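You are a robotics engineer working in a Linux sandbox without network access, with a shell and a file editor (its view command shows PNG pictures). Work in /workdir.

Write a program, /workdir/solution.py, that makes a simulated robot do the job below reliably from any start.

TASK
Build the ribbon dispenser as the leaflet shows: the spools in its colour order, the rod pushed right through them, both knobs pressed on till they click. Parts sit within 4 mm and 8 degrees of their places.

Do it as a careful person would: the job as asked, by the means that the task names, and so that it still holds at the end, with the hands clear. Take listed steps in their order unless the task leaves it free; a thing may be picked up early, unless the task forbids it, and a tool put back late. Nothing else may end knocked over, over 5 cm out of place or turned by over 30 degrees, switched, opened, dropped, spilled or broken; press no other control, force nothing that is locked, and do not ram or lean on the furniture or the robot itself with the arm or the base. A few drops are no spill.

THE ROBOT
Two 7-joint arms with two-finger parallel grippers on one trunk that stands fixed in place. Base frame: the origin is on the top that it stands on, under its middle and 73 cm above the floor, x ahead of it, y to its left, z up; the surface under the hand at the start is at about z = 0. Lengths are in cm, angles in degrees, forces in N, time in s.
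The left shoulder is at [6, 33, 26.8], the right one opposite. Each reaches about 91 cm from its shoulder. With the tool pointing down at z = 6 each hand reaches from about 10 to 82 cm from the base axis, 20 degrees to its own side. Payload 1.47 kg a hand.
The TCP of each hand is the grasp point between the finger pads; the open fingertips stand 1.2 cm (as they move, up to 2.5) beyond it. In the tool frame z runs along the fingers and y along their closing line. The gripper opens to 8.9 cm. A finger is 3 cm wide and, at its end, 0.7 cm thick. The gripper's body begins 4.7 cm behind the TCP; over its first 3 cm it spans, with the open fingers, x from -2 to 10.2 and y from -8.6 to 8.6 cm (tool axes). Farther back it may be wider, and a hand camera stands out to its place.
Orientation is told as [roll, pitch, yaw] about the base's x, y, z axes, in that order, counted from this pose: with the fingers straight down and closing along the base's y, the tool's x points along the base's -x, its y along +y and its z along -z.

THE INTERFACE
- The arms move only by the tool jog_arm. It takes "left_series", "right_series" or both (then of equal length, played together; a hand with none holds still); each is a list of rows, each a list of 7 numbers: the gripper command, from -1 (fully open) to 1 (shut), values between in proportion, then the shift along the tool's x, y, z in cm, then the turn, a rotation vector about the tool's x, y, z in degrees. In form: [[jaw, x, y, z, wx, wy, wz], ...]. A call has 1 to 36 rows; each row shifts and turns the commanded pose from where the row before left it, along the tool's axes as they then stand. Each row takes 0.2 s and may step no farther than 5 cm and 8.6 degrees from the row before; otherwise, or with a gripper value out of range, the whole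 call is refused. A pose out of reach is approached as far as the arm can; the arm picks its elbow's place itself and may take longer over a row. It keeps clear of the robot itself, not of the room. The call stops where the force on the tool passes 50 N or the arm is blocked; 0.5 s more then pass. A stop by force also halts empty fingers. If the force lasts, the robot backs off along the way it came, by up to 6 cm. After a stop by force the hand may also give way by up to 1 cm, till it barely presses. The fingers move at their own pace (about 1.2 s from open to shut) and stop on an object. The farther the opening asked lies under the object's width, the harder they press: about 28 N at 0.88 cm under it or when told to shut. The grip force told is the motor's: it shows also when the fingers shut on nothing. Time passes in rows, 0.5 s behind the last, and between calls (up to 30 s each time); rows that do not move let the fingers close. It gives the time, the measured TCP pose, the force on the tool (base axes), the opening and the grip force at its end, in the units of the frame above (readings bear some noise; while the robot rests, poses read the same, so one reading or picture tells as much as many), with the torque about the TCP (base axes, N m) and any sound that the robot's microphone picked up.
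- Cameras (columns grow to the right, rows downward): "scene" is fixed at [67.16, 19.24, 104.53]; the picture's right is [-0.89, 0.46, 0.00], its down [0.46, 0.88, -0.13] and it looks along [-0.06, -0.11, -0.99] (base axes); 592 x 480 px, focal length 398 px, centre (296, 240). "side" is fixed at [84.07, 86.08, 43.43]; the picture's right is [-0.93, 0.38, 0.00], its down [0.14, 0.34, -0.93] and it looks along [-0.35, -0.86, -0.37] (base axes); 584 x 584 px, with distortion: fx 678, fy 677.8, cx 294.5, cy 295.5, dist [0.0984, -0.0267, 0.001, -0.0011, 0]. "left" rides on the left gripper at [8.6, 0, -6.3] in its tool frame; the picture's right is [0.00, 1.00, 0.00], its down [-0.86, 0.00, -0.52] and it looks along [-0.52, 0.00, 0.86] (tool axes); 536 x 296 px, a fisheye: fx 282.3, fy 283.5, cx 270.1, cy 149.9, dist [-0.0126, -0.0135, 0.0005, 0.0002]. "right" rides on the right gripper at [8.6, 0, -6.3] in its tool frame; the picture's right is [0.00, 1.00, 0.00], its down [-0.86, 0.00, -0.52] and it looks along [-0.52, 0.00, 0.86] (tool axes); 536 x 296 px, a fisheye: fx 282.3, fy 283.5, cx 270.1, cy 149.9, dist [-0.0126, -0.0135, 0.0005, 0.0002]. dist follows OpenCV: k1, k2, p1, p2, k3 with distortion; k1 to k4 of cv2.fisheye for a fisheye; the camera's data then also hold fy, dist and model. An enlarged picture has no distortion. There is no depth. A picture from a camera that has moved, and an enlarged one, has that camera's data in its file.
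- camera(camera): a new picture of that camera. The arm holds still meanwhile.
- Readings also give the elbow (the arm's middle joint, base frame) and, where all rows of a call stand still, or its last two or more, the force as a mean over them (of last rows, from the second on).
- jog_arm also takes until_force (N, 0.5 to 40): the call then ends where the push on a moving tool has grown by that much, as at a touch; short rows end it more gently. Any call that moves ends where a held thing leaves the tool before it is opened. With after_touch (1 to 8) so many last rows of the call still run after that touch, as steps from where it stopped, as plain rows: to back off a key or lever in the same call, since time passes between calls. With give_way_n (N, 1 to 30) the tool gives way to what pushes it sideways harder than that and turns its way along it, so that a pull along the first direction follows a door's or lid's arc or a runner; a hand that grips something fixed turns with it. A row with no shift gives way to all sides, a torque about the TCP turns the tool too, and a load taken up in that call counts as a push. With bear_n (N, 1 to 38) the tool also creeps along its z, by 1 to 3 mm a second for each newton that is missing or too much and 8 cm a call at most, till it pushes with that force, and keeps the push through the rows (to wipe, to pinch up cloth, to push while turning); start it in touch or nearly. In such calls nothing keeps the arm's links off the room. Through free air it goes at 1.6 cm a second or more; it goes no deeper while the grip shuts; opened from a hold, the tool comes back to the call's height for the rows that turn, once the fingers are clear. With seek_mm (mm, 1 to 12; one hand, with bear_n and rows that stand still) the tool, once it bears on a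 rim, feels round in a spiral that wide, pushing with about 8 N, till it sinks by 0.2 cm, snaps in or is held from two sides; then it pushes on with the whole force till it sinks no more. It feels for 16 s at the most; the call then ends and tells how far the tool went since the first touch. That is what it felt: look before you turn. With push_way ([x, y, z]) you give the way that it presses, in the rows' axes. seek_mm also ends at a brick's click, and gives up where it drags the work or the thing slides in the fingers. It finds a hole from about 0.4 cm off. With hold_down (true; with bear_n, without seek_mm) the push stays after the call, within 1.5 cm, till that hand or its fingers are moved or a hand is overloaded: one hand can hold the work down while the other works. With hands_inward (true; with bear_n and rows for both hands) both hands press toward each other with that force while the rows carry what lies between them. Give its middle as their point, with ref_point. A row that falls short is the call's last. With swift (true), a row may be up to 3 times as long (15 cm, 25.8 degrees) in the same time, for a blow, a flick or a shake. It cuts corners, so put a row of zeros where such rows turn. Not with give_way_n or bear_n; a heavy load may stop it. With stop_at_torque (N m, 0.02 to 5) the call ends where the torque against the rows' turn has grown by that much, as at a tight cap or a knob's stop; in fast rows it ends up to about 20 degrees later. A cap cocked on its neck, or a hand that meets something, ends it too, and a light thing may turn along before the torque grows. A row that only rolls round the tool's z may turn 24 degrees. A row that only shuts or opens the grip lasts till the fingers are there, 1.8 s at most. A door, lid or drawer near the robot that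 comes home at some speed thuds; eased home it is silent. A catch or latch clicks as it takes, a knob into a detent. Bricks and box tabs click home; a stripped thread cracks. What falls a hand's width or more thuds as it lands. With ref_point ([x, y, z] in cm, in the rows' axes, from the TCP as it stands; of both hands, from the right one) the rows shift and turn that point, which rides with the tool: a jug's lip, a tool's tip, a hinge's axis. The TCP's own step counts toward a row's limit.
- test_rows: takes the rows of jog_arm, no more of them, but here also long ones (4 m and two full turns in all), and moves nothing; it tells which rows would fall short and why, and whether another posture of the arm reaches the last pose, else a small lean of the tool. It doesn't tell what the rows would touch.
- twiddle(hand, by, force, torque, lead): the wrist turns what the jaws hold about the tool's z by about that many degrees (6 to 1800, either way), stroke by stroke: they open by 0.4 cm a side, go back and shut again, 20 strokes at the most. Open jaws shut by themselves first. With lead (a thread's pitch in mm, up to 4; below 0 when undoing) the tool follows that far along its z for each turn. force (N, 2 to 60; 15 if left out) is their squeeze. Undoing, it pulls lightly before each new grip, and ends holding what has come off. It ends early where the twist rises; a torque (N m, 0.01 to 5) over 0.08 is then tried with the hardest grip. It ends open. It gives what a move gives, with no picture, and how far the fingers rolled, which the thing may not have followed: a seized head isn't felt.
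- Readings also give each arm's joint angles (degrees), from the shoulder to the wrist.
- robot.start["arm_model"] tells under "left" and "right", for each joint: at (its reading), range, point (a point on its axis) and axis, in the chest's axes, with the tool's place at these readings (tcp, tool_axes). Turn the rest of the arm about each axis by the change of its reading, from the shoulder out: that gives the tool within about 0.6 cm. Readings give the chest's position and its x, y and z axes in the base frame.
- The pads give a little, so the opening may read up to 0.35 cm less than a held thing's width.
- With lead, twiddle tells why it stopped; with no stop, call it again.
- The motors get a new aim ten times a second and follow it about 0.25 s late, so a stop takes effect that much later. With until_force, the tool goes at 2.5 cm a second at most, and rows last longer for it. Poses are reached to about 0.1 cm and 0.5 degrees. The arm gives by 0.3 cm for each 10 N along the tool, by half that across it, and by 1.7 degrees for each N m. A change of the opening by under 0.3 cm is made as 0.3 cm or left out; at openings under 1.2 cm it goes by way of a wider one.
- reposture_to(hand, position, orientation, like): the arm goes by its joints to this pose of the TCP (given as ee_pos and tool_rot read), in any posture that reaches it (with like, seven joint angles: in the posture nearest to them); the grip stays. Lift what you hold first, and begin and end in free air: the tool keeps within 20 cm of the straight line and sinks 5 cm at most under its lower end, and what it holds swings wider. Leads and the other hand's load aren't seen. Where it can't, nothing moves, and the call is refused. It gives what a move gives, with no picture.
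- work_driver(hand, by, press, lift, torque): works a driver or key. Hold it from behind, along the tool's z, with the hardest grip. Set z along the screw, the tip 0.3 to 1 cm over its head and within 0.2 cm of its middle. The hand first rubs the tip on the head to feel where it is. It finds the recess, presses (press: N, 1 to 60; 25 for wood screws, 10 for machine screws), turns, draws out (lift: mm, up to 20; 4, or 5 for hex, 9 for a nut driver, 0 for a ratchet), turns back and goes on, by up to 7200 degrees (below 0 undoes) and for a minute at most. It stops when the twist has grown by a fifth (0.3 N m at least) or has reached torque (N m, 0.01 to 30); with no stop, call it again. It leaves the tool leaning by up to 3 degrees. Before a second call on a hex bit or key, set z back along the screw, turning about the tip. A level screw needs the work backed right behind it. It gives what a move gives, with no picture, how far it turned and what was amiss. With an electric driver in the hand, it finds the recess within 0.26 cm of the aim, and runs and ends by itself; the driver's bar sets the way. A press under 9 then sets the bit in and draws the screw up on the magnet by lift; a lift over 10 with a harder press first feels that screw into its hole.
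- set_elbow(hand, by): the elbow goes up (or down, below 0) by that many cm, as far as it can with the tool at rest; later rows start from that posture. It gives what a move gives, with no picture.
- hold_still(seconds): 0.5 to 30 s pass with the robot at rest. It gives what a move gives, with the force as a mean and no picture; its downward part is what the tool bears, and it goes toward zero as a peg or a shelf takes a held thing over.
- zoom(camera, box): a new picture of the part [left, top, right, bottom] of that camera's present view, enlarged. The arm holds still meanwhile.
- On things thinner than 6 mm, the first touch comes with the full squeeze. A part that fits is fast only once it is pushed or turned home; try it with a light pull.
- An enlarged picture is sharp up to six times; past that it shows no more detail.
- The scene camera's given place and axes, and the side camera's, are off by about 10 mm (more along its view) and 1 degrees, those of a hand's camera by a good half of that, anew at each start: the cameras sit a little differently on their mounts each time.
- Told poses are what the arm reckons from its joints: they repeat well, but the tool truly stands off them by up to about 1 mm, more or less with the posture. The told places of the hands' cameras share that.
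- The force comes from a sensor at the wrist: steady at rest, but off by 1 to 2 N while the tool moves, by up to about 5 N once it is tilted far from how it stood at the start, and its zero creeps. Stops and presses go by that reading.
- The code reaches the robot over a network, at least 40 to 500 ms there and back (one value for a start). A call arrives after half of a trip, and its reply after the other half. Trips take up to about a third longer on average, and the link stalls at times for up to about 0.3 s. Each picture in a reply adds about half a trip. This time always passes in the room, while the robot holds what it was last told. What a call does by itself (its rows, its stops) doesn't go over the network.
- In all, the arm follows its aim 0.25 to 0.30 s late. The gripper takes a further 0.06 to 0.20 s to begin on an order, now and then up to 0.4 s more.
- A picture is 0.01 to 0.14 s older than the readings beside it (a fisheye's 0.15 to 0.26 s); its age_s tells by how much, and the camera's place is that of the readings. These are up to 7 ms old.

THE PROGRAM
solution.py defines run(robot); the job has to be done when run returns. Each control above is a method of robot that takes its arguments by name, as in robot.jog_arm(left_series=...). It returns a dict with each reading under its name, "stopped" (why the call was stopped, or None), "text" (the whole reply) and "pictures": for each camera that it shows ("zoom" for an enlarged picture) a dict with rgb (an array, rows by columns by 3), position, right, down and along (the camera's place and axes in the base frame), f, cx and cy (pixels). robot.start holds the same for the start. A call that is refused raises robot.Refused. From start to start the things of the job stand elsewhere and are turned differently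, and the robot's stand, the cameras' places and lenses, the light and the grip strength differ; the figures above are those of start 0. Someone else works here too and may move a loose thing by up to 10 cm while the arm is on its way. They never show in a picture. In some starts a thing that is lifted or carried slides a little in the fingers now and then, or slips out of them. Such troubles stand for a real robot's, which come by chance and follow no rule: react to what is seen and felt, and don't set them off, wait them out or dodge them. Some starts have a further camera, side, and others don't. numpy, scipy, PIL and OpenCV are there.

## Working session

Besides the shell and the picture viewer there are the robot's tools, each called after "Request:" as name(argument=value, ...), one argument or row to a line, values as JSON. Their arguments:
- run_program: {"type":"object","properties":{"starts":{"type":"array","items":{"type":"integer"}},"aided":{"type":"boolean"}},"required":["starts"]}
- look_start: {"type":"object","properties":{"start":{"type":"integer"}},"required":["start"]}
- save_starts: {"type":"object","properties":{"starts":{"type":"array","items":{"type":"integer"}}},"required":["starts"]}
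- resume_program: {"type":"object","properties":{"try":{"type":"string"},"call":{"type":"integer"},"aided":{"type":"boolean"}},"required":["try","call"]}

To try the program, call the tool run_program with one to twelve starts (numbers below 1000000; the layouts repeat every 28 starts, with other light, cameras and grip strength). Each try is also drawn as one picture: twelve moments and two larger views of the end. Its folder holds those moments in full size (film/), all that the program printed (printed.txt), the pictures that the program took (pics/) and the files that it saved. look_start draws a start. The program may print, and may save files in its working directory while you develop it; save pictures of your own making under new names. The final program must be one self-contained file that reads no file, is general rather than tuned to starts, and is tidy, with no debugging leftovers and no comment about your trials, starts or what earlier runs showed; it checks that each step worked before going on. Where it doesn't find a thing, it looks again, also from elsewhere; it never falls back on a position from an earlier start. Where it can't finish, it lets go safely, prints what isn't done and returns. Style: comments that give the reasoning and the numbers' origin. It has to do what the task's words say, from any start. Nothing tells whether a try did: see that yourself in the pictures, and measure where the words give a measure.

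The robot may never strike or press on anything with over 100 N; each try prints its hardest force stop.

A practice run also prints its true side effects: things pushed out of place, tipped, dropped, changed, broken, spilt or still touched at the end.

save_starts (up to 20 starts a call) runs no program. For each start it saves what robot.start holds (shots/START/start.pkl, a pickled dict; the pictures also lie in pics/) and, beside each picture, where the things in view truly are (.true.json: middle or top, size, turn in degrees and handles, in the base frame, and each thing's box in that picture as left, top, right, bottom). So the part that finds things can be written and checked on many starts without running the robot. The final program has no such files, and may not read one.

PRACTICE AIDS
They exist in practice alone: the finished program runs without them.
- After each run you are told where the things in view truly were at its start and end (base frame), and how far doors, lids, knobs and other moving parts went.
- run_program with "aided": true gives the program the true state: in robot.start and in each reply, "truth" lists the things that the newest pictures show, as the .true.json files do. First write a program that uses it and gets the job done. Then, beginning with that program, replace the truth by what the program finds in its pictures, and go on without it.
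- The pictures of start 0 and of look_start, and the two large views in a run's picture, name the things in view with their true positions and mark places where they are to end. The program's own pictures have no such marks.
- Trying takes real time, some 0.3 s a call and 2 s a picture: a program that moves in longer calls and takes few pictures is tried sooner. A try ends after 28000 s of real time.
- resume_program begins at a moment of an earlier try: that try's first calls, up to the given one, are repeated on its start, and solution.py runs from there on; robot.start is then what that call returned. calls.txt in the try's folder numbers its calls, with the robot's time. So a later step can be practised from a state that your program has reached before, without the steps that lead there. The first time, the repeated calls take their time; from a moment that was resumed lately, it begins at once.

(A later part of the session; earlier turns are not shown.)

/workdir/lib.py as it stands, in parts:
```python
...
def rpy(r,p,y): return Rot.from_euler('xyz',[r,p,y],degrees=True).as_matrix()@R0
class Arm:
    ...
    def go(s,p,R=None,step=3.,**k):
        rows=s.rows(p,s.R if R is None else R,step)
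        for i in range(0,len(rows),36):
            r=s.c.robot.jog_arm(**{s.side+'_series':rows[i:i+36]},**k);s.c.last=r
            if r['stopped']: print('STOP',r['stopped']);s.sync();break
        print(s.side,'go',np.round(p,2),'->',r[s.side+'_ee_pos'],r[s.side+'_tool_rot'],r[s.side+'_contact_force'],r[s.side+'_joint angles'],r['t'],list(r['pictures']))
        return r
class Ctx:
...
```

Request:
run_program(
  starts=[2],
)

```text
start 2: the program ran to its end; ended at 14 s after 18 calls; force stops 0; side effects: none; picture: runs/004_start2/film.png
truly, at the start (base frame, cm): dispenser end plate middle [44.0, -32.0, 4.7], turned 90.0 degrees; dispenser end plate middle [44.0, -26.0, 4.7], turned 90.0 degrees; red ribbon spool middle [57.2, -24.8, 4.0], turned 90.0 degrees; orange ribbon spool middle [57.3, 25.0, 4.0], turned 90.0 degrees; yellow ribbon spool middle [57.2, -33.2, 4.0], turned 90.0 degrees; green ribbon spool middle [57.3, 16.6, 4.0], turned 90.0 degrees; teal ribbon spool middle [57.2, -20.6, 4.0], turned 90.0 degrees; blue ribbon spool middle [57.3, 33.4, 4.0], turned 90.0 degrees; purple ribbon spool middle [57.2, -37.4, 4.0], turned 90.0 degrees; pink ribbon spool middle [57.3, 29.2, 4.0], turned 90.0 degrees; white ribbon spool middle [57.2, -29.0, 4.0], turned 90.0 degrees; black ribbon spool middle [57.3, 20.8, 4.0], turned 90.0 degrees; dispenser rod middle [53.9, -2.1, 3.1], turned 90.0 degrees; ribbon guide bar middle [60.0, -2.0, 1.6], turned 90.0 degrees; push-on knob middle [48.0, 20.0, 2.0], turned 90.0 degrees; push-on knob middle [48.0, 27.0, 2.0], turned 90.0 degrees
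truly, at the end (base frame, cm): dispenser end plate middle [44.0, -32.0, 4.7], turned 90.0 degrees; dispenser end plate middle [44.0, -26.0, 4.7], turned 90.0 degrees; red ribbon spool middle [57.2, -24.8, 4.0], turned 90.0 degrees; orange ribbon spool middle [57.3, 25.0, 4.0], turned 90.0 degrees; yellow ribbon spool middle [57.2, -33.2, 4.0], turned 90.0 degrees; green ribbon spool middle [57.3, 16.6, 4.0], turned 90.0 degrees; teal ribbon spool middle [57.2, -20.6, 4.0], turned 90.0 degrees; blue ribbon spool middle [57.3, 33.4, 4.0], turned 90.0 degrees; purple ribbon spool middle [57.2, -37.4, 4.0], turned 90.0 degrees; pink ribbon spool middle [57.3, 29.2, 4.0], turned 90.0 degrees; white ribbon spool middle [57.2, -29.0, 4.0], turned 90.0 degrees; black ribbon spool middle [57.3, 20.8, 4.0], turned 90.0 degrees; dispenser rod middle [53.9, -2.1, 3.1], turned 90.0 degrees; ribbon guide bar middle [60.0, -2.0, 1.6], turned 90.0 degrees; push-on knob middle [48.0, 20.0, 2.0], turned 90.0 degrees; push-on knob middle [48.0, 27.0, 2.0], turned 90.0 degrees
left go [40 35 30] -> [39.96, 34.9, 30.09] [0.2, -0.1, -30.2] [0.1, 0.0, 0.0] [71.8, -53.3, -49.5, 127.7, -37.8, 92.6, -175.4] 2.6 []
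right go [ 45 -20  30] -> [45.0, -19.99, 30.05] [0.1, 0.2, -89.9] [0.0, 0.1, 0.0] [30.2, -13.5, -10.6, 119.0, -2.4, 74.2, -69.5] 5.7 []
right go [42 -2 30] -> [42.0, -1.95, 30.03] [0.2, -0.2, 179.9] [0.1, 0.2, 0.6] [32.8, -0.5, 7.9, 105.6, 0.0, 75.3, 40.8] 8.8 []
right go [38 -2 28] -> [38.03, -1.99, 28.06] [0.1, -14.8, -180.0] [0.1, 0.0, 0.1] [31.9, 3.1, 7.4, 103.4, 8.8, 85.1, 37.7] 9.9 []
```

```bash
cd /workdir; cat > mont.py <<'E'
import sys,cv2,numpy as np
out=sys.argv[1];nc=int(sys.argv[2]);w=int(sys.argv[3]);fs=sys.argv[4:]
ims=[]
for f in fs:
    im=cv2.imread(f);im=cv2.resize(im,(w,int(im.shape[0]*w/im.shape[1])),interpolation=cv2.INTER_AREA if w<im.shape[1] else cv2.INTER_CUBIC)
    cv2.putText(im,f.split('/')[-1][:-4],(3,14),0,.5,(0,255,255),1);ims.append(im)
rows=[]
for i in range(0,len(ims),nc):
    r=ims[i:i+nc];h=max(x.shape[0] for x in r)
    r=[np.pad(x,((0,h-x.shape[0]),(0,0),(0,0))) for x in r]
    while len(r)<nc:r.append(r[0]*0)
    rows.append(np.hstack(r))
cv2.imwrite(out,np.vstack(rows))
E
ls runs/004_start2/pics/*.png; python3 mont.py v/a.png 4 450 runs/004_start2/pics/*zoom.png runs/004_start2/pics/005*.png runs/004_start2/pics/006*.png
```

```text
runs/004_start2/pics/000_left.png
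runs/004_start2/pics/000_right.png
runs/004_start2/pics/000_scene.png
runs/004_start2/pics/000_side.png
runs/004_start2/pics/006_right.png
runs/004_start2/pics/007_side.png
runs/004_start2/pics/008_zoom.png
runs/004_start2/pics/009_zoom.png
runs/004_start2/pics/011_zoom.png
runs/004_start2/pics/012_zoom.png
runs/004_start2/pics/013_zoom.png
runs/004_start2/pics/014_zoom.png
runs/004_start2/pics/015_zoom.png
runs/004_start2/pics/016_zoom.png
runs/004_start2/pics/017_zoom.png
runs/004_start2/pics/018_zoom.png
runs/004_start2/pics/019_zoom.png
runs/004_start2/pics/020_zoom.png[ WARN:0@0.101] global loadsave.cpp:275 findDecoder imread_('runs/004_start2/pics/005*.png'): can't open/read file: check file path/integrity
Traceback (most recent call last):
  File "/workdir/mont.py", line 5, in <module>
    im=cv2.imread(f);im=cv2.resize(im,(w,int(im.shape[0]*w/im.shape[1])),interpolation=cv2.INTER_AREA if w<im.shape[1] else cv2.INTER_CUBIC)
                                             ^^^^^^^^
AttributeError: 'NoneType' object has no attribute 'shape'
```

View /workdir/v/a.png

```text
The path /workdir/v/a.png does not exist. Please provide a valid path.
```

```bash
cd /workdir; python3 mont.py v/a.png 4 450 runs/004_start2/pics/*zoom.png runs/004_start2/pics/006*.png runs/004_start2/pics/007*.png
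```

```text
(no output)
```

View /workdir/v/a.png

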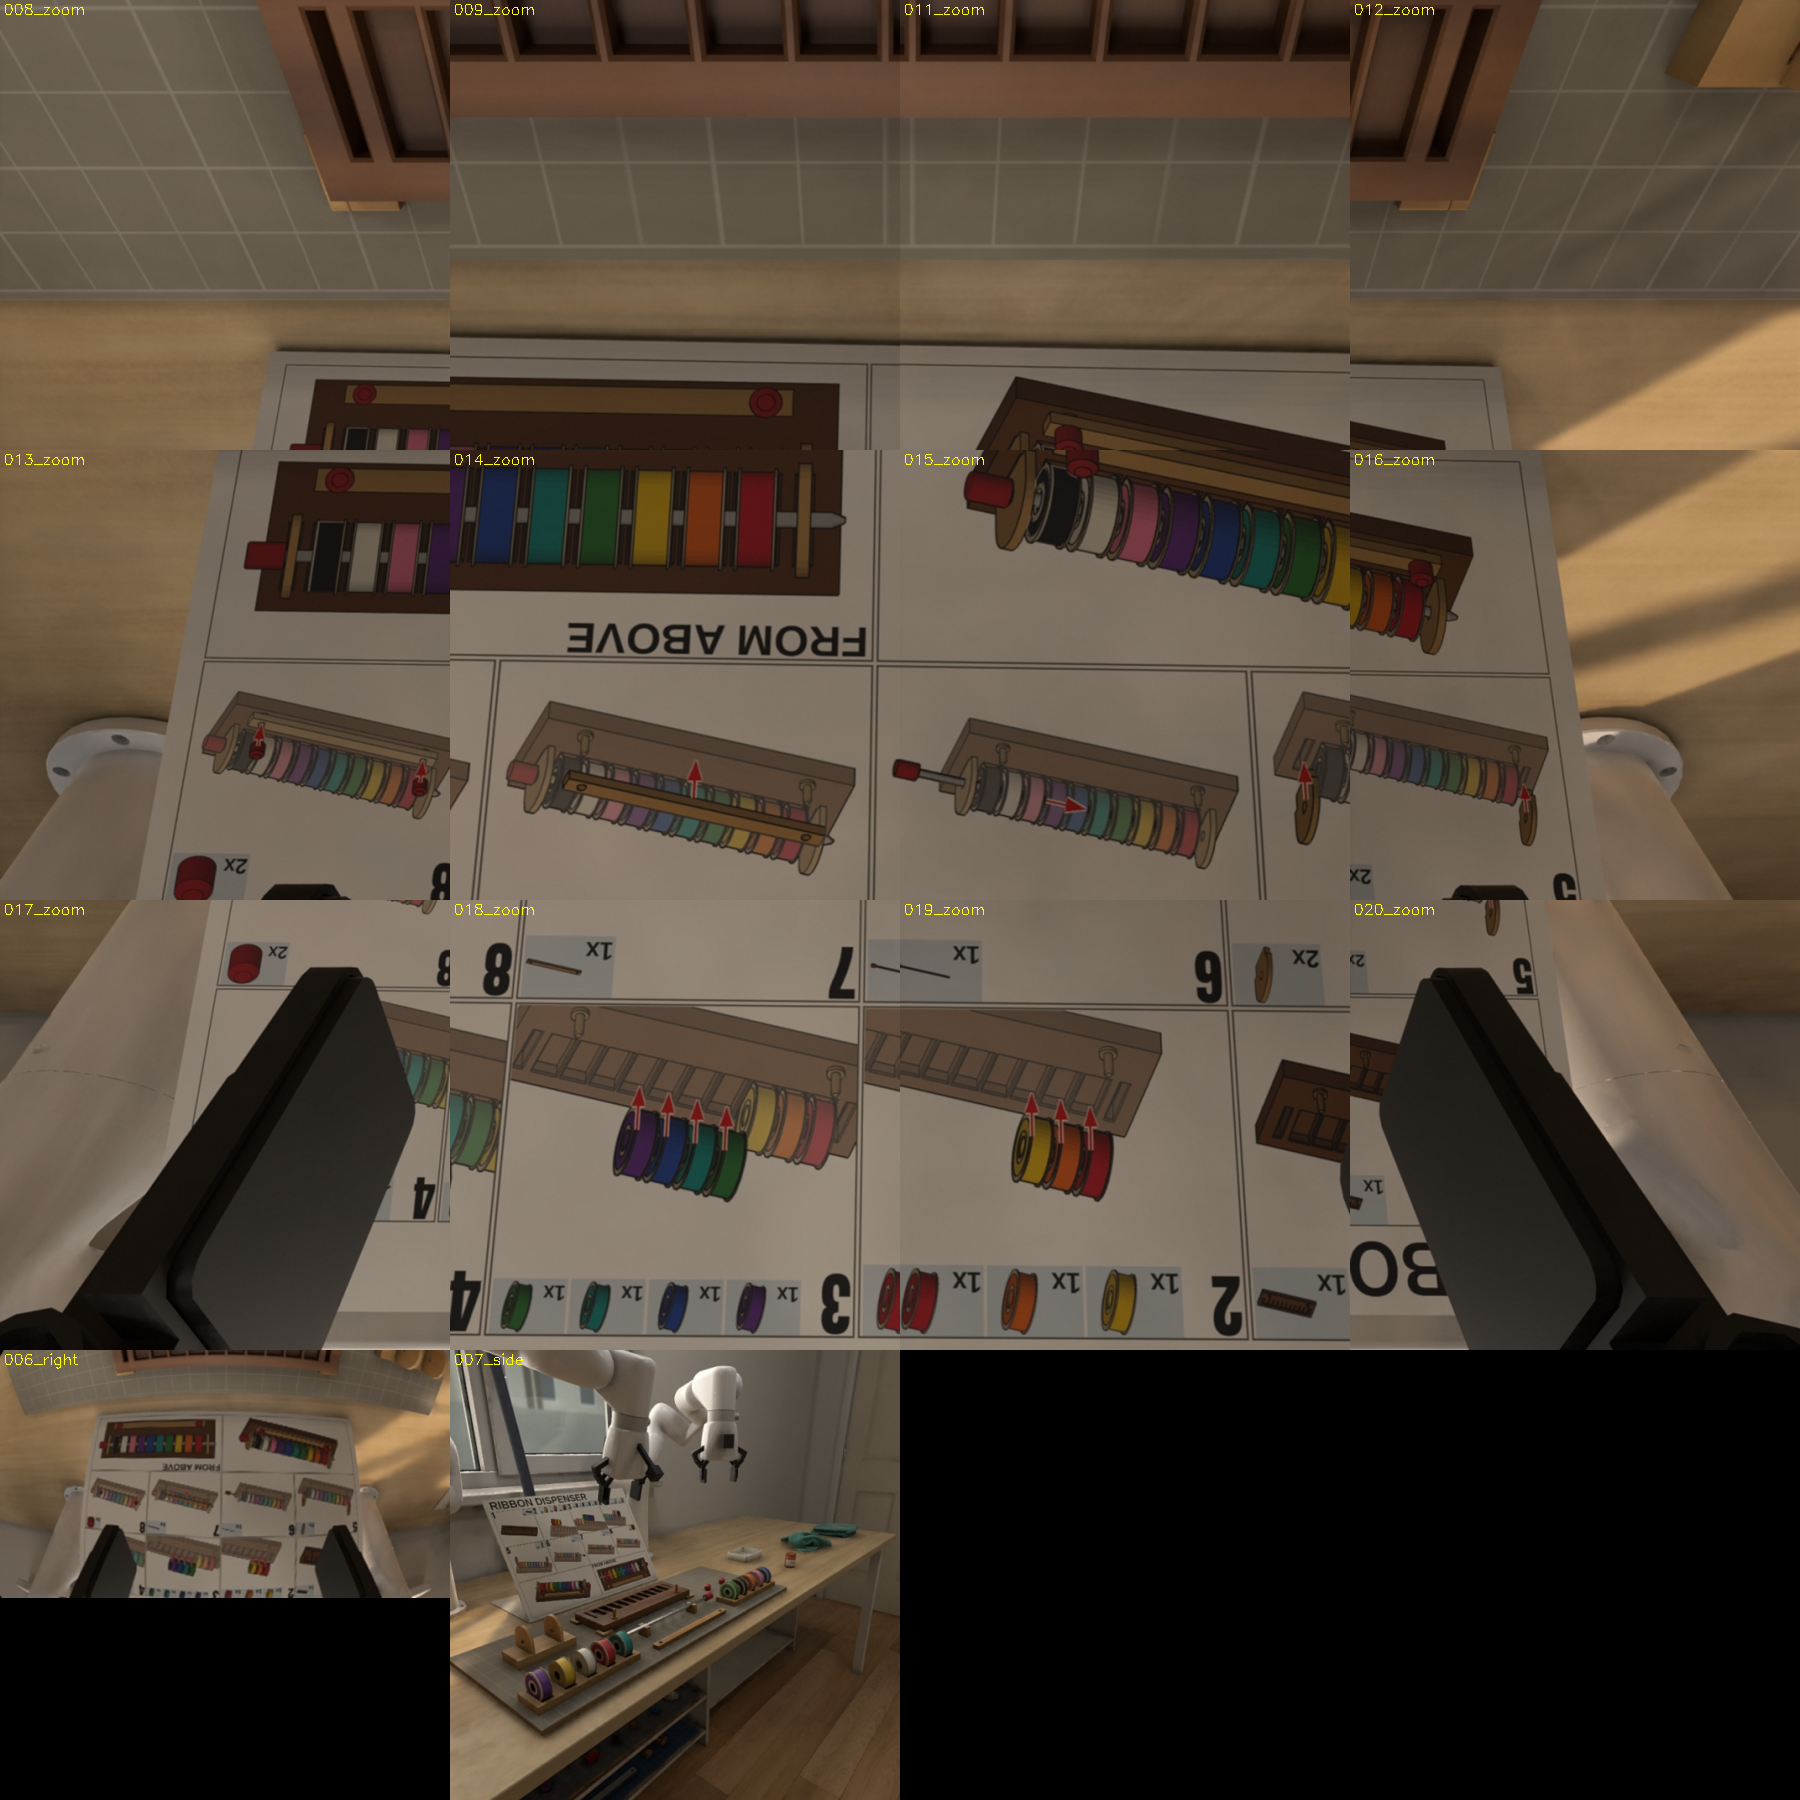

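```bash
cd /workdir; cat >> lib.py <<'E'
def project(c,P):
    P=np.atleast_2d(np.array(P,float))-np.array(c['position'])
    x=P@np.array(c['right']);y=P@np.array(c['down']);z=P@np.array(c['along'])
    a,b=x/z,y/z;m=c.get('model')
    if m=='fisheye':
        r=np.hypot(x,y)+1e-12;t=np.arctan2(r,z);k=c['dist']
        td=t*(1+k[0]*t**2+k[1]*t**4+k[2]*t**6+k[3]*t**8);a,b=x/r*td,y/r*td
    elif m=='radial':
        k=c['dist'];r2=a*a+b*b;g=1+k[0]*r2+k[1]*r2**2+k[4]*r2**3
        a,b=a*g+2*k[2]*a*b+k[3]*(r2+2*a*a),b*g+k[2]*(r2+2*b*b)+2*k[3]*a*b
    return np.stack([c['f']*a+c['cx'],c.get('fy',c['f'])*b+c['cy']],-1)
def zoom_at(robot,cam,pic,P,half):
    u,v=project(pic,P)[0];h,w=pic['rgb'].shape[:2]
    u=np.clip(u,half,w-half);v=np.clip(v,half,h-half)
    return robot.zoom(camera=cam,box=[int(u-half),int(v-half),int(u+half),int(v+half)])['pictures']['zoom']
E
cat lib.py > solution.py; cat >> solution.py <<'E'
def run(robot):
    c=Ctx(robot)
    L,R=c.L,c.Rr
    def look(A,p,r,pts):
        A.go(p,rpy(*r)); robot.hold_still(seconds=0.5)
        pic=robot.camera(camera=A.side)['pictures'][A.side]
        for P,h in pts: zoom_at(robot,A.side,pic,P,h)
    look(L,[48,24,12],(0,0,-90),[([48,20,2],45),([57,17,4],60),([54,12,3],45)])
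    look(L,[52,24,12],(0,0,-180),[([48,20,2],45),([57,21,4],60)])
    L.go([45,35,25],rpy(0,0,-90))
    look(R,[44,-21,16],(0,0,-90),[([44,-26,4],60)])
    look(R,[57,-17,12],(0,0,-90),[([57,-20.6,4],60),([54,-14,3],60),([60,-12,2],60)])
    look(R,[45,-10,10],(0,0,-90),[([46,-12,3],60),([40,-12,2],90)])
    look(R,[45,-10,10],(0,0,-180),[([46,-12,3],60),([40,-12,2],90)])
    R.go([45,-10,16])
    look(R,[46,-29,16],(0,0,-180),[([44,-29,4],80)])
E
```

```text
(no output)
```

Request:
run_program(
  starts=[2],
)

```text
start 2: the program ran to its end; ended at 36 s after 37 calls; force stops 0; side effects: none; picture: runs/005_start2/film.png
truly, at the start (base frame, cm): dispenser end plate middle [44.0, -32.0, 4.7], turned 90.0 degrees; dispenser end plate middle [44.0, -26.0, 4.7], turned 90.0 degrees; red ribbon spool middle [57.2, -24.8, 4.0], turned 90.0 degrees; orange ribbon spool middle [57.3, 25.0, 4.0], turned 90.0 degrees; yellow ribbon spool middle [57.2, -33.2, 4.0], turned 90.0 degrees; green ribbon spool middle [57.3, 16.6, 4.0], turned 90.0 degrees; teal ribbon spool middle [57.2, -20.6, 4.0], turned 90.0 degrees; blue ribbon spool middle [57.3, 33.4, 4.0], turned 90.0 degrees; purple ribbon spool middle [57.2, -37.4, 4.0], turned 90.0 degrees; pink ribbon spool middle [57.3, 29.2, 4.0], turned 90.0 degrees; white ribbon spool middle [57.2, -29.0, 4.0], turned 90.0 degrees; black ribbon spool middle [57.3, 20.8, 4.0], turned 90.0 degrees; dispenser rod middle [53.9, -2.1, 3.1], turned 90.0 degrees; ribbon guide bar middle [60.0, -2.0, 1.6], turned 90.0 degrees; push-on knob middle [48.0, 20.0, 2.0], turned 90.0 degrees; push-on knob middle [48.0, 27.0, 2.0], turned 90.0 degrees
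truly, at the end (base frame, cm): dispenser end plate middle [44.0, -32.0, 4.7], turned 90.0 degrees; dispenser end plate middle [44.0, -26.0, 4.7], turned 90.0 degrees; red ribbon spool middle [57.2, -24.8, 4.0], turned 90.0 degrees; orange ribbon spool middle [57.3, 25.0, 4.0], turned 90.0 degrees; yellow ribbon spool middle [57.2, -33.2, 4.0], turned 90.0 degrees; green ribbon spool middle [57.3, 16.6, 4.0], turned 90.0 degrees; teal ribbon spool middle [57.2, -20.6, 4.0], turned 90.0 degrees; blue ribbon spool middle [57.3, 33.4, 4.0], turned 90.0 degrees; purple ribbon spool middle [57.2, -37.4, 4.0], turned 90.0 degrees; pink ribbon spool middle [57.3, 29.2, 4.0], turned 90.0 degrees; white ribbon spool middle [57.2, -29.0, 4.0], turned 90.0 degrees; black ribbon spool middle [57.3, 20.8, 4.0], turned 90.0 degrees; dispenser rod middle [53.9, -2.1, 3.1], turned 90.0 degrees; ribbon guide bar middle [60.0, -2.0, 1.6], turned 90.0 degrees; push-on knob middle [48.0, 20.0, 2.0], turned 90.0 degrees; push-on knob middle [48.0, 27.0, 2.0], turned 90.0 degrees
left go [48 24 12] -> [46.47, 22.53, 16.91] [-0.1, 0.3, -65.6] [0.0, 0.0, -0.4] [128.1, -105.8, -58.1, 125.2, -85.0, 125.2, -175.3] 3.2 []
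left go [52 24 12] -> [46.42, 22.54, 16.79] [-0.1, 0.1, -66.1] [0.0, -0.1, -0.1] [134.6, -115.1, -51.2, 125.4, -91.3, 135.2, -175.6] 7.1 []
left go [45 35 25] -> [39.3, 11.6, 29.84] [-0.1, 0.0, 24.2] [-0.2, 0.0, 0.0] [139.3, -77.0, -53.6, 115.3, -60.1, 115.2, -70.0] 12.2 []
right go [ 44 -21  16] -> [43.98, -21.04, 15.97] [0.1, 0.1, -90.1] [0.0, 0.1, 0.1] [29.8, -8.7, -12.1, 138.2, -2.3, 50.3, -70.6] 15.4 []
right go [ 57 -17  12] -> [56.99, -17.03, 12.07] [0.1, 0.1, -90.0] [-0.1, 0.3, 0.1] [27.6, 19.4, -11.1, 110.8, 4.8, 50.1, -76.0] 19.6 []
right go [ 45 -10  10] -> [44.99, -10.02, 10.08] [0.1, 0.0, -90.0] [-0.1, 0.0, -0.1] [36.4, 7.6, -6.0, 130.8, 1.2, 41.6, -60.4] 24.2 []
right go [ 45 -10  10] -> [45.06, -9.95, 10.05] [0.1, 0.0, 179.8] [-0.1, 0.1, -0.1] [41.4, 7.9, -10.9, 130.4, 2.1, 41.9, 29.2] 29.3 []
right go [ 45 -10  16] -> [45.03, -10.02, 16.02] [0.1, 0.1, -180.0] [0.1, 0.1, 0.1] [41.2, 1.6, -10.7, 126.9, 0.3, 51.5, 30.3] 32.4 []
right go [ 46 -29  16] -> [45.95, -28.97, 16.02] [0.0, 0.0, -180.0] [-0.1, -0.1, 0.1] [35.1, -8.9, -28.8, 137.3, -5.5, 50.7, 10.0] 34.5 []
```

```bash
cd /workdir; ls runs/005_start2/pics/*.png | tr '\n' ' '; python3 mont.py v/a.png 3 536 $(ls runs/005_start2/pics/*zoom.png | tail -9)
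```

```text
runs/005_start2/pics/000_left.png runs/005_start2/pics/000_right.png runs/005_start2/pics/000_scene.png runs/005_start2/pics/000_side.png runs/005_start2/pics/003_left.png runs/005_start2/pics/004_zoom.png runs/005_start2/pics/005_zoom.png runs/005_start2/pics/007_zoom.png runs/005_start2/pics/010_left.png runs/005_start2/pics/011_zoom.png runs/005_start2/pics/012_zoom.png runs/005_start2/pics/017_right.png runs/005_start2/pics/018_zoom.png runs/005_start2/pics/022_right.png runs/005_start2/pics/023_zoom.png runs/005_start2/pics/024_zoom.png runs/005_start2/pics/025_zoom.png runs/005_start2/pics/029_right.png runs/005_start2/pics/030_zoom.png runs/005_start2/pics/031_zoom.png runs/005_start2/pics/035_right.png runs/005_start2/pics/036_zoom.png runs/005_start2/pics/037_zoom.png runs/005_start2/pics/042_right.png runs/005_start2/pics/043_zoom.png 
```

View /workdir/v/a.png

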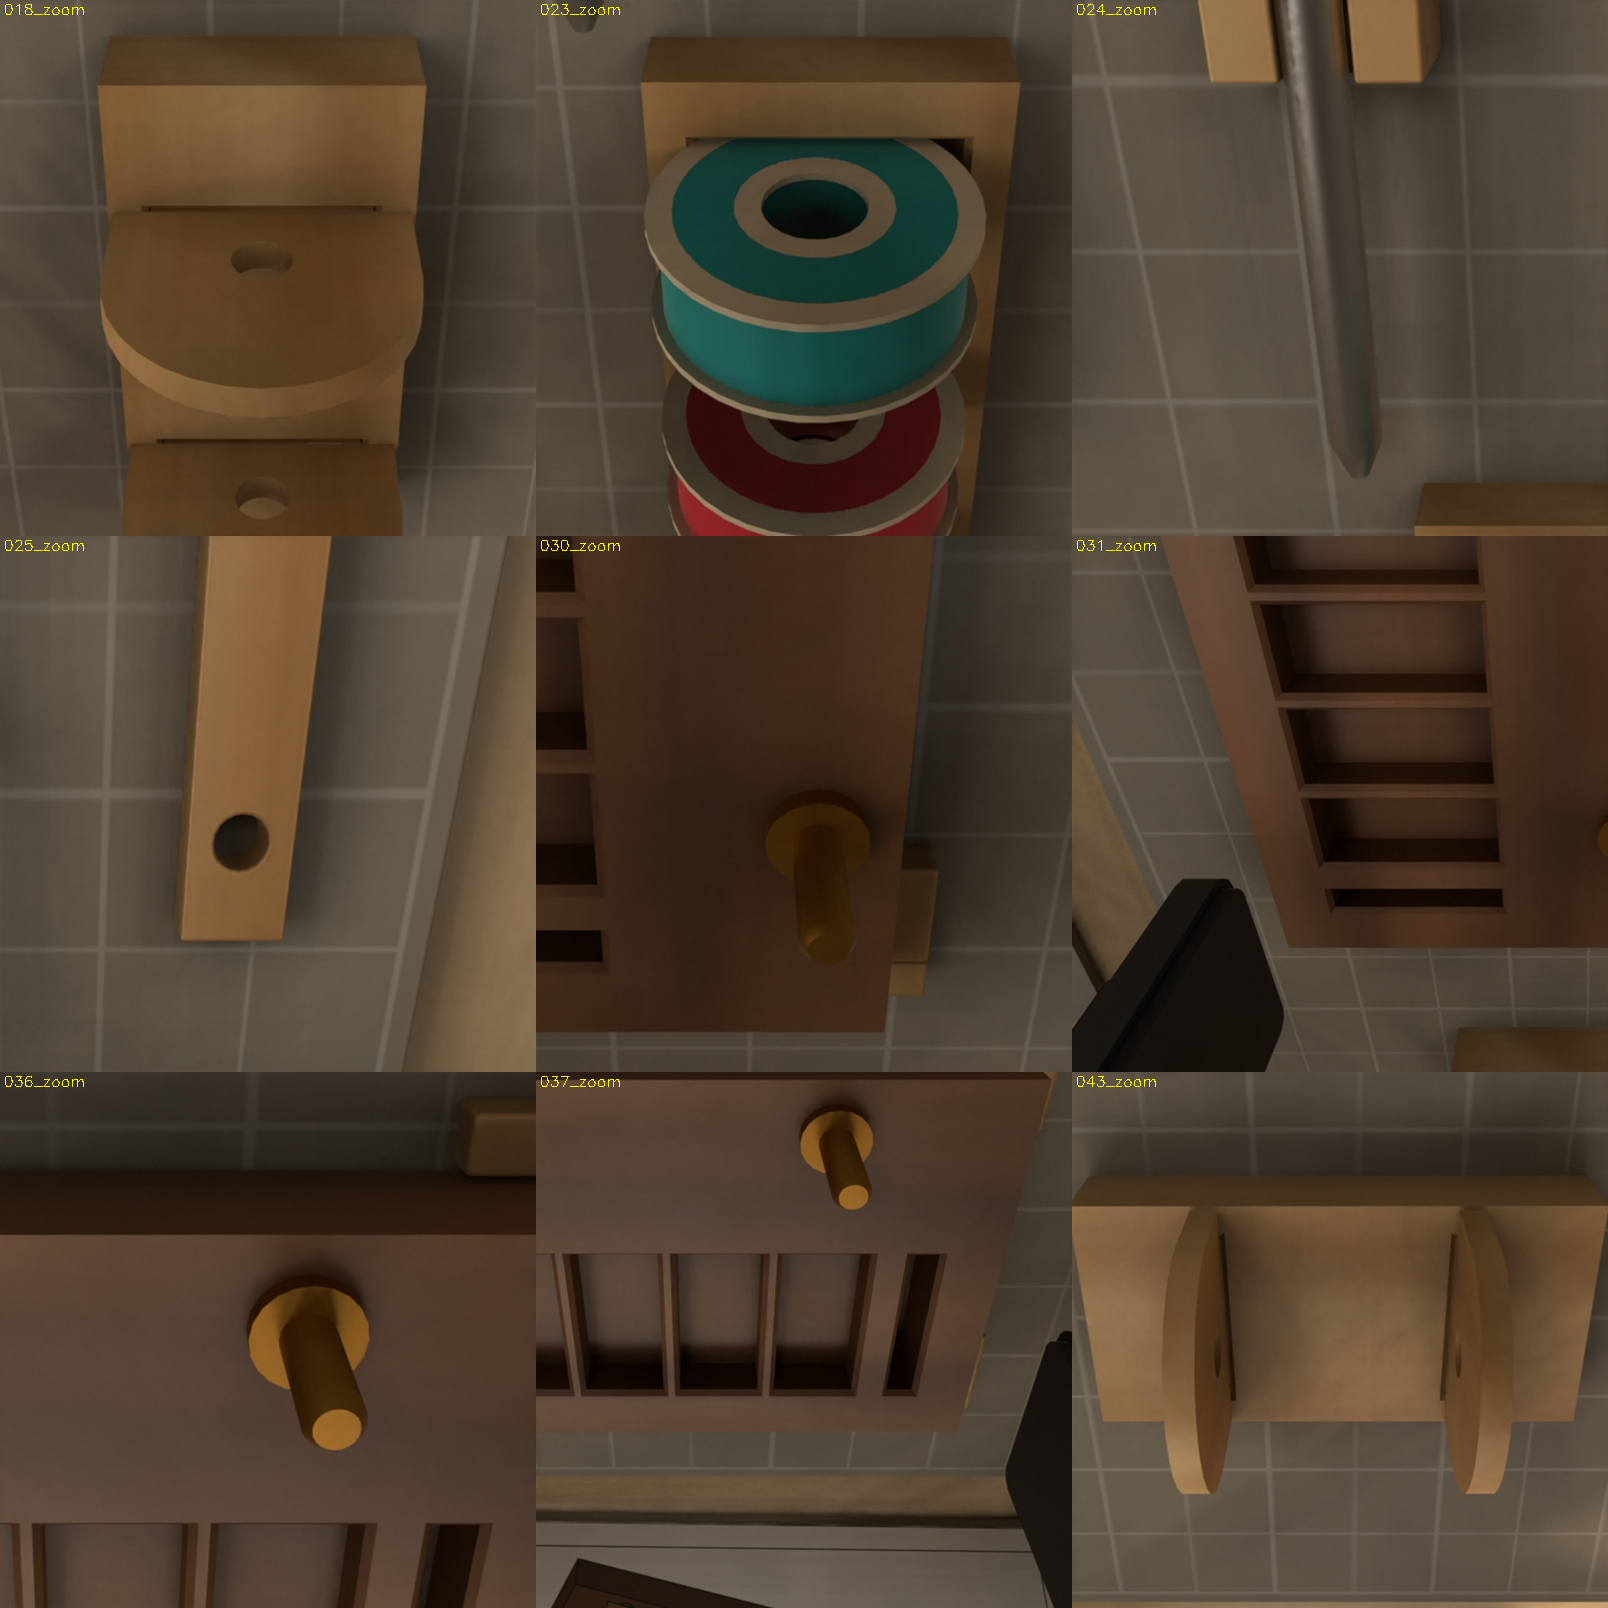

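```bash
cd /workdir
cat lib.py > solution.py; cat >> solution.py <<'E'
def run(robot):
    c=Ctx(robot)
    L,R=c.L,c.Rr
    D=[]
    def look(A,p,r,pts,tag=''):
        A.go(p,rpy(*r)); rr=robot.hold_still(seconds=0.5)
        meta=dict(side=A.side,p=rr[A.side+'_ee_pos'],rot=rr[A.side+'_tool_rot'],w=rr[A.side+'_width'],tag=tag)
        pic=robot.camera(camera=A.side)['pictures'][A.side];D.append({**pic,**meta})
        for P,h in pts: D.append({**zoom_at(robot,A.side,pic,P,h),**meta})
    L.go([42,35,25],rpy(0,0,90))
    R.go([45,-15,25],rpy(0,0,-90))
    B=[42,-2,3]
    look(R,[42,-2,20],(0,0,-90),[(B,140)],'base')
    look(R,[42,-12,10],(0,0,-90),[([42,-11,3],130)],'base')
    look(R,[42,7,10],(0,0,-90),[([42,8,3],130)],'base')
    look(R,[40,6,10],(0,0,-180),[([42,7,3],130)],'base')
    look(R,[40,-2,18],(0,0,-180),[(B,148)],'base')
    look(R,[40,-10,10],(0,0,-180),[([42,-11,3],130)],'base')
    look(R,[46,-10,10],(0,30,-180),[([42,-11,3],130)],'base')
    look(R,[46,-10,10],(0,-30,-180),[([42,-11,3],130)],'base')
    look(R,[42,-11,10],(0,0,-270),[([42,-11,3],130)],'base')
    look(R,[42,8,10],(0,0,-270),[([42,8,3],130)],'base')
    look(R,[57,-12,12],(0,0,-270),[([57,-11,2],100)],'bar')
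    look(R,[55,-10,12],(0,0,-180),[([57,-11,2],130)],'bar')
    look(R,[55,8,12],(0,0,-180),[([57,8,2],130)],'bar')
    look(R,[55,-24,12],(0,0,-180),[([57,-23,4],100)],'spool')
    look(R,[57,-20,12],(0,0,-90),[([57,-20.6,4],70)],'spool')
    look(R,[57,-14,9],(0,-25,-90),[([57,-20.6,4],70)],'spool')
    look(R,[44,-20,11],(0,-25,-90),[([44,-26,4],80)],'plate')
    look(R,[44,-26,13],(0,0,-90),[([44,-26,4],80)],'plate')
    look(R,[44,-26,13],(0,0,-135),[([44,-26,4],80)],'plate')
    look(R,[44,-29,13],(0,0,-180),[([44,-29,4],100)],'plate')
    for j in (-1,-.5,0,.5,1):
        R.jaw=j;R.go([50,-55,12],rpy(0,0,-180));R.go([50,-55,12])
        look(R,[50,-55,12],(0,0,-180),[([50,-55,10],100)],'finger')
    R.jaw=-0.12;R.go([55,-25,20],rpy(0,0,-180))
    for yaw in (-180,-135,-90,-45):
        R.go([55,-25,20],rpy(0,0,yaw))
        pic=robot.camera(camera='side')['pictures']['side'];D.append({**zoom_at(robot,'side',pic,[55,-25,27],90),'tag':'hand','side':'side'})
    R.go([45,-40,25],rpy(0,0,-90))
    look(L,[48,20,9],(0,0,90),[([48,20,2],45)],'knob')
    look(L,[46,23,10],(0,0,180),[([48,20,2],45)],'knob')
    look(L,[52,11,10],(0,0,180),[([54,12,3],45)],'rod')
    look(L,[54,10,10],(0,0,270),[([54,12,3],45)],'rod')
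    look(L,[42,7,10],(0,0,270),[([42,8,3],130)],'base')
    look(L,[40,6,10],(0,0,180),[([42,7,3],130)],'base')
    look(L,[40,-2,18],(0,0,180),[(B,148)],'base')
    look(L,[42,8,10],(0,0,90),[([42,8,3],130)],'base')
    pickle.dump(D,open('D.pkl','wb'))
E
```

```text
(no output)
```

Request:
run_program(
  starts=[2],
)

```text
start 2: the program ran to its end; ended at 156 s after 158 calls; force stops 0; side effects: none; picture: runs/006_start2/film.png
truly, at the start (base frame, cm): dispenser end plate middle [44.0, -32.0, 4.7], turned 90.0 degrees; dispenser end plate middle [44.0, -26.0, 4.7], turned 90.0 degrees; red ribbon spool middle [57.2, -24.8, 4.0], turned 90.0 degrees; orange ribbon spool middle [57.3, 25.0, 4.0], turned 90.0 degrees; yellow ribbon spool middle [57.2, -33.2, 4.0], turned 90.0 degrees; green ribbon spool middle [57.3, 16.6, 4.0], turned 90.0 degrees; teal ribbon spool middle [57.2, -20.6, 4.0], turned 90.0 degrees; blue ribbon spool middle [57.3, 33.4, 4.0], turned 90.0 degrees; purple ribbon spool middle [57.2, -37.4, 4.0], turned 90.0 degrees; pink ribbon spool middle [57.3, 29.2, 4.0], turned 90.0 degrees; white ribbon spool middle [57.2, -29.0, 4.0], turned 90.0 degrees; black ribbon spool middle [57.3, 20.8, 4.0], turned 90.0 degrees; dispenser rod middle [53.9, -2.1, 3.1], turned 90.0 degrees; ribbon guide bar middle [60.0, -2.0, 1.6], turned 90.0 degrees; push-on knob middle [48.0, 20.0, 2.0], turned 90.0 degrees; push-on knob middle [48.0, 27.0, 2.0], turned 90.0 degrees
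truly, at the end (base frame, cm): dispenser end plate middle [44.0, -32.0, 4.7], turned 90.0 degrees; dispenser end plate middle [44.0, -26.0, 4.7], turned 90.0 degrees; red ribbon spool middle [57.2, -24.8, 4.0], turned 90.0 degrees; orange ribbon spool middle [57.3, 25.0, 4.0], turned 90.0 degrees; yellow ribbon spool middle [57.2, -33.2, 4.0], turned 90.0 degrees; green ribbon spool middle [57.3, 16.6, 4.0], turned 90.0 degrees; teal ribbon spool middle [57.2, -20.6, 4.0], turned 90.0 degrees; blue ribbon spool middle [57.3, 33.4, 4.0], turned 90.0 degrees; purple ribbon spool middle [57.2, -37.4, 4.0], turned 90.0 degrees; pink ribbon spool middle [57.3, 29.2, 4.0], turned 90.0 degrees; white ribbon spool middle [57.2, -29.0, 4.0], turned 90.0 degrees; black ribbon spool middle [57.3, 20.8, 4.0], turned 90.0 degrees; dispenser rod middle [53.9, -2.1, 3.1], turned 90.0 degrees; ribbon guide bar middle [60.0, -2.0, 1.6], turned 90.0 degrees; push-on knob middle [48.0, 20.0, 2.0], turned 90.0 degrees; push-on knob middle [48.0, 27.0, 2.0], turned 90.0 degrees
01] [0.0, 0.0, 180.0] [-0.2, 0.2, -0.1] [-3.8, 13.3, -23.6, 120.7, 7.1, 47.4, -31.7] 101.3 []
right go [ 50 -55  12] -> [50.06, -55.04, 12.01] [0.0, 0.0, 180.0] [-0.2, 0.1, -0.1] [-3.8, 13.3, -23.6, 120.7, 7.2, 47.4, -31.7] 102.2 []
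right go [ 50 -55  12] -> [50.06, -55.04, 12.01] [0.0, 0.0, 180.0] [-0.2, 0.2, 0.0] [-3.8, 13.3, -23.6, 120.7, 7.1, 47.4, -31.7] 105.4 []
right go [ 50 -55  12] -> [50.06, -55.04, 12.01] [0.0, 0.0, 180.0] [-0.2, 0.2, 0.0] [-3.8, 13.3, -23.6, 120.7, 7.1, 47.4, -31.7] 106.2 []
right go [ 50 -55  12] -> [50.06, -55.04, 12.01] [0.0, 0.0, 180.0] [-0.1, 0.2, 0.0] [-3.8, 13.3, -23.6, 120.7, 7.1, 47.4, -31.7] 107.1 []
right go [ 55 -25  20] -> [55.01, -24.95, 20.06] [0.1, 0.1, 179.8] [0.1, 0.1, 0.3] [17.0, 6.6, -7.9, 113.8, 0.9, 59.6, 8.9] 111.7 []
right go [ 55 -25  20] -> [55.01, -24.99, 20.06] [0.0, 0.1, 179.8] [0.0, 0.1, 0.0] [16.9, 6.6, -7.9, 113.8, 1.0, 59.5, 8.7] 112.6 []
right go [ 55 -25  20] -> [55.02, -24.98, 20.05] [0.1, 0.2, -134.9] [0.1, 0.1, 0.0] [14.3, 6.5, -5.2, 113.8, 0.8, 59.5, -36.4] 115.0 []
right go [ 55 -25  20] -> [55.02, -24.97, 20.03] [0.1, 0.2, -90.1] [0.0, 0.0, 0.0] [11.7, 6.6, -2.5, 113.8, 0.6, 59.5, -81.0] 117.5 []
right go [ 55 -25  20] -> [55.06, -25.0, 20.01] [0.0, -0.2, -44.7] [0.0, 0.2, 0.0] [9.2, 6.6, 0.1, 113.8, -0.2, 59.5, -125.9] 119.9 []
right go [ 45 -40  25] -> [44.94, -40.0, 25.01] [0.2, 0.1, -89.9] [-0.2, 0.4, 0.1] [4.2, -15.5, -13.2, 129.0, -3.7, 66.0, -97.2] 122.7 []
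left go [48 20  9] -> [48.01, 20.05, 8.94] [0.0, -0.1, 90.0] [0.0, 0.2, 0.0] [24.2, 6.9, -7.1, 133.9, 1.3, 39.3, -73.8] 125.0 []
left go [46 23 10] -> [45.99, 23.06, 9.91] [-0.1, 0.2, -179.8] [0.0, 0.0, 0.0] [25.1, 1.0, -11.1, 139.4, 0.1, 39.5, 14.1] 129.8 []
left go [52 11 10] -> [51.95, 11.0, 9.92] [-0.2, 0.1, 180.0] [0.1, 0.1, -0.2] [30.7, 17.1, -5.3, 117.8, 1.9, 45.2, 24.3] 133.2 []
left go [54 10 10] -> [54.0, 10.07, 9.9] [-0.2, -0.2, -89.9] [0.0, 0.1, 0.2] [44.0, 22.0, -20.0, 112.1, 10.4, 47.7, 108.3] 137.9 []
left go [42  7 10] -> [41.98, 7.06, 9.94] [-0.1, -0.2, -90.1] [0.0, 0.3, 0.0] [53.5, 6.6, -17.9, 132.7, 3.4, 41.1, 123.1] 141.4 []
left go [40  6 10] -> [40.02, 6.03, 9.97] [-0.1, -0.1, 179.9] [0.2, 0.2, 0.3] [48.1, 4.9, -9.7, 134.5, 1.2, 40.8, 37.5] 146.2 []
left go [40 -2 18] -> [39.97, -2.02, 17.89] [-0.2, -0.1, -179.9] [0.1, -0.1, 0.2] [51.5, 6.5, -5.8, 117.5, 0.7, 56.2, 45.5] 149.4 []
left go [42  8 10] -> [41.97, 8.06, 9.87] [0.2, 0.0, 89.8] [-0.1, 0.1, 0.2] [39.4, 5.5, -4.7, 133.8, 0.8, 40.8, -56.1] 154.2 []
```

```bash
cd /workdir; ls runs/006_start2; cat > a.py <<'E'
from lib import *
D=pickle.load(open('runs/006_start2/D.pkl','rb'))
for i,d in enumerate(D):
    if d['side']!='side' and i%6==1:
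        R=rpy(*d['rot']);C=np.stack([d['right'],d['down'],d['along']],1)
        print(i,d['tag'],d['side'],np.round(R.T@(d['position']-d['p']),2),np.round(Rot.from_matrix(R.T@C).as_euler('zyx',degrees=True),2),d['f'],d['w'],d['age_s'])
    cv2.imwrite(f"v/d{i:02d}.png",np.clip(d['rgb'][...,::-1]*1.5,0,255).astype(np.uint8))
print([(i,d['tag'],d.get('w')) for i,d in enumerate(D) if i>=38])
E
python3 a.py; python3 mont.py v/a.png 4 480 v/d{40,44,46,48,50,51,52,53,55,57,59,61,33,31,37,45}.png
```

```text
D.pkl
calls.txt
film
film.png
pics
printed.txt
solution.py
1 base right [ 8.7  -0.12 -6.31] [ 8.996e+01 -3.108e+01 -7.000e-02] 435.5 8.87 0.211
7 base right [ 8.5  -0.06 -6.29] [ 8.997e+01 -3.108e+01  7.000e-02] 473.3 8.87 0.213
13 base right [ 8.51 -0.07 -6.36] [ 9.008e+01 -3.107e+01  7.000e-02] 477.3 8.87 0.223
19 base right [ 8.53  0.11 -6.34] [ 9.005e+01 -3.117e+01  9.000e-02] 487.0 8.87 0.206
25 bar right [ 8.54 -0.07 -6.32] [ 8.998e+01 -3.108e+01  1.000e-02] 476.9 8.87 0.222
31 spool right [ 8.69 -0.1  -6.34] [ 9.006e+01 -3.106e+01 -1.000e-02] 980.8 8.87 0.204
37 plate right [ 8.6  -0.12 -6.31] [ 8.999e+01 -3.109e+01  5.000e-02] 885.6 8.87 0.234
43 finger right [ 8.53 -0.07 -6.29] [ 9.004e+01 -3.111e+01  6.000e-02] 649.1 6.67 0.216
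49 finger right [ 8.53 -0.07 -6.3 ] [ 9.004e+01 -3.111e+01  5.000e-02] 649.1 0.0 0.22
55 knob left [ 8.68 -0.08 -6.35] [ 8.995e+01 -3.121e+01  4.000e-02] 1647.0 8.87 0.254
61 rod left [ 8.58  0.06 -6.34] [ 9.004e+01 -3.107e+01  1.000e-02] 1632.9 8.87 0.243
67 base left [ 8.7   0.04 -6.35] [ 9.001e+01 -3.109e+01  8.000e-02] 406.1 8.87 0.232
[(38, 'plate', 8.87), (39, 'plate', 8.87), (40, 'finger', 8.87), (41, 'finger', 8.87), (42, 'finger', 6.67), (43, 'finger', 6.67), (44, 'finger', 4.47), (45, 'finger', 4.47), (46, 'finger', 2.2), (47, 'finger', 2.2), (48, 'finger', 0.0), (49, 'finger', 0.0), (50, 'hand', None), (51, 'hand', None), (52, 'hand', None), (53, 'hand', None), (54, 'knob', 8.87), (55, 'knob', 8.87), (56, 'knob', 8.87), (57, 'knob', 8.87), (58, 'rod', 8.87), (59, 'rod', 8.87), (60, 'rod', 8.87), (61, 'rod', 8.87), (62, 'base', 8.87), (63, 'base', 8.87), (64, 'base', 8.87), (65, 'base', 8.87), (66, 'base', 8.87), (67, 'base', 8.87), (68, 'base', 8.87), (69, 'base', 8.87)]
```

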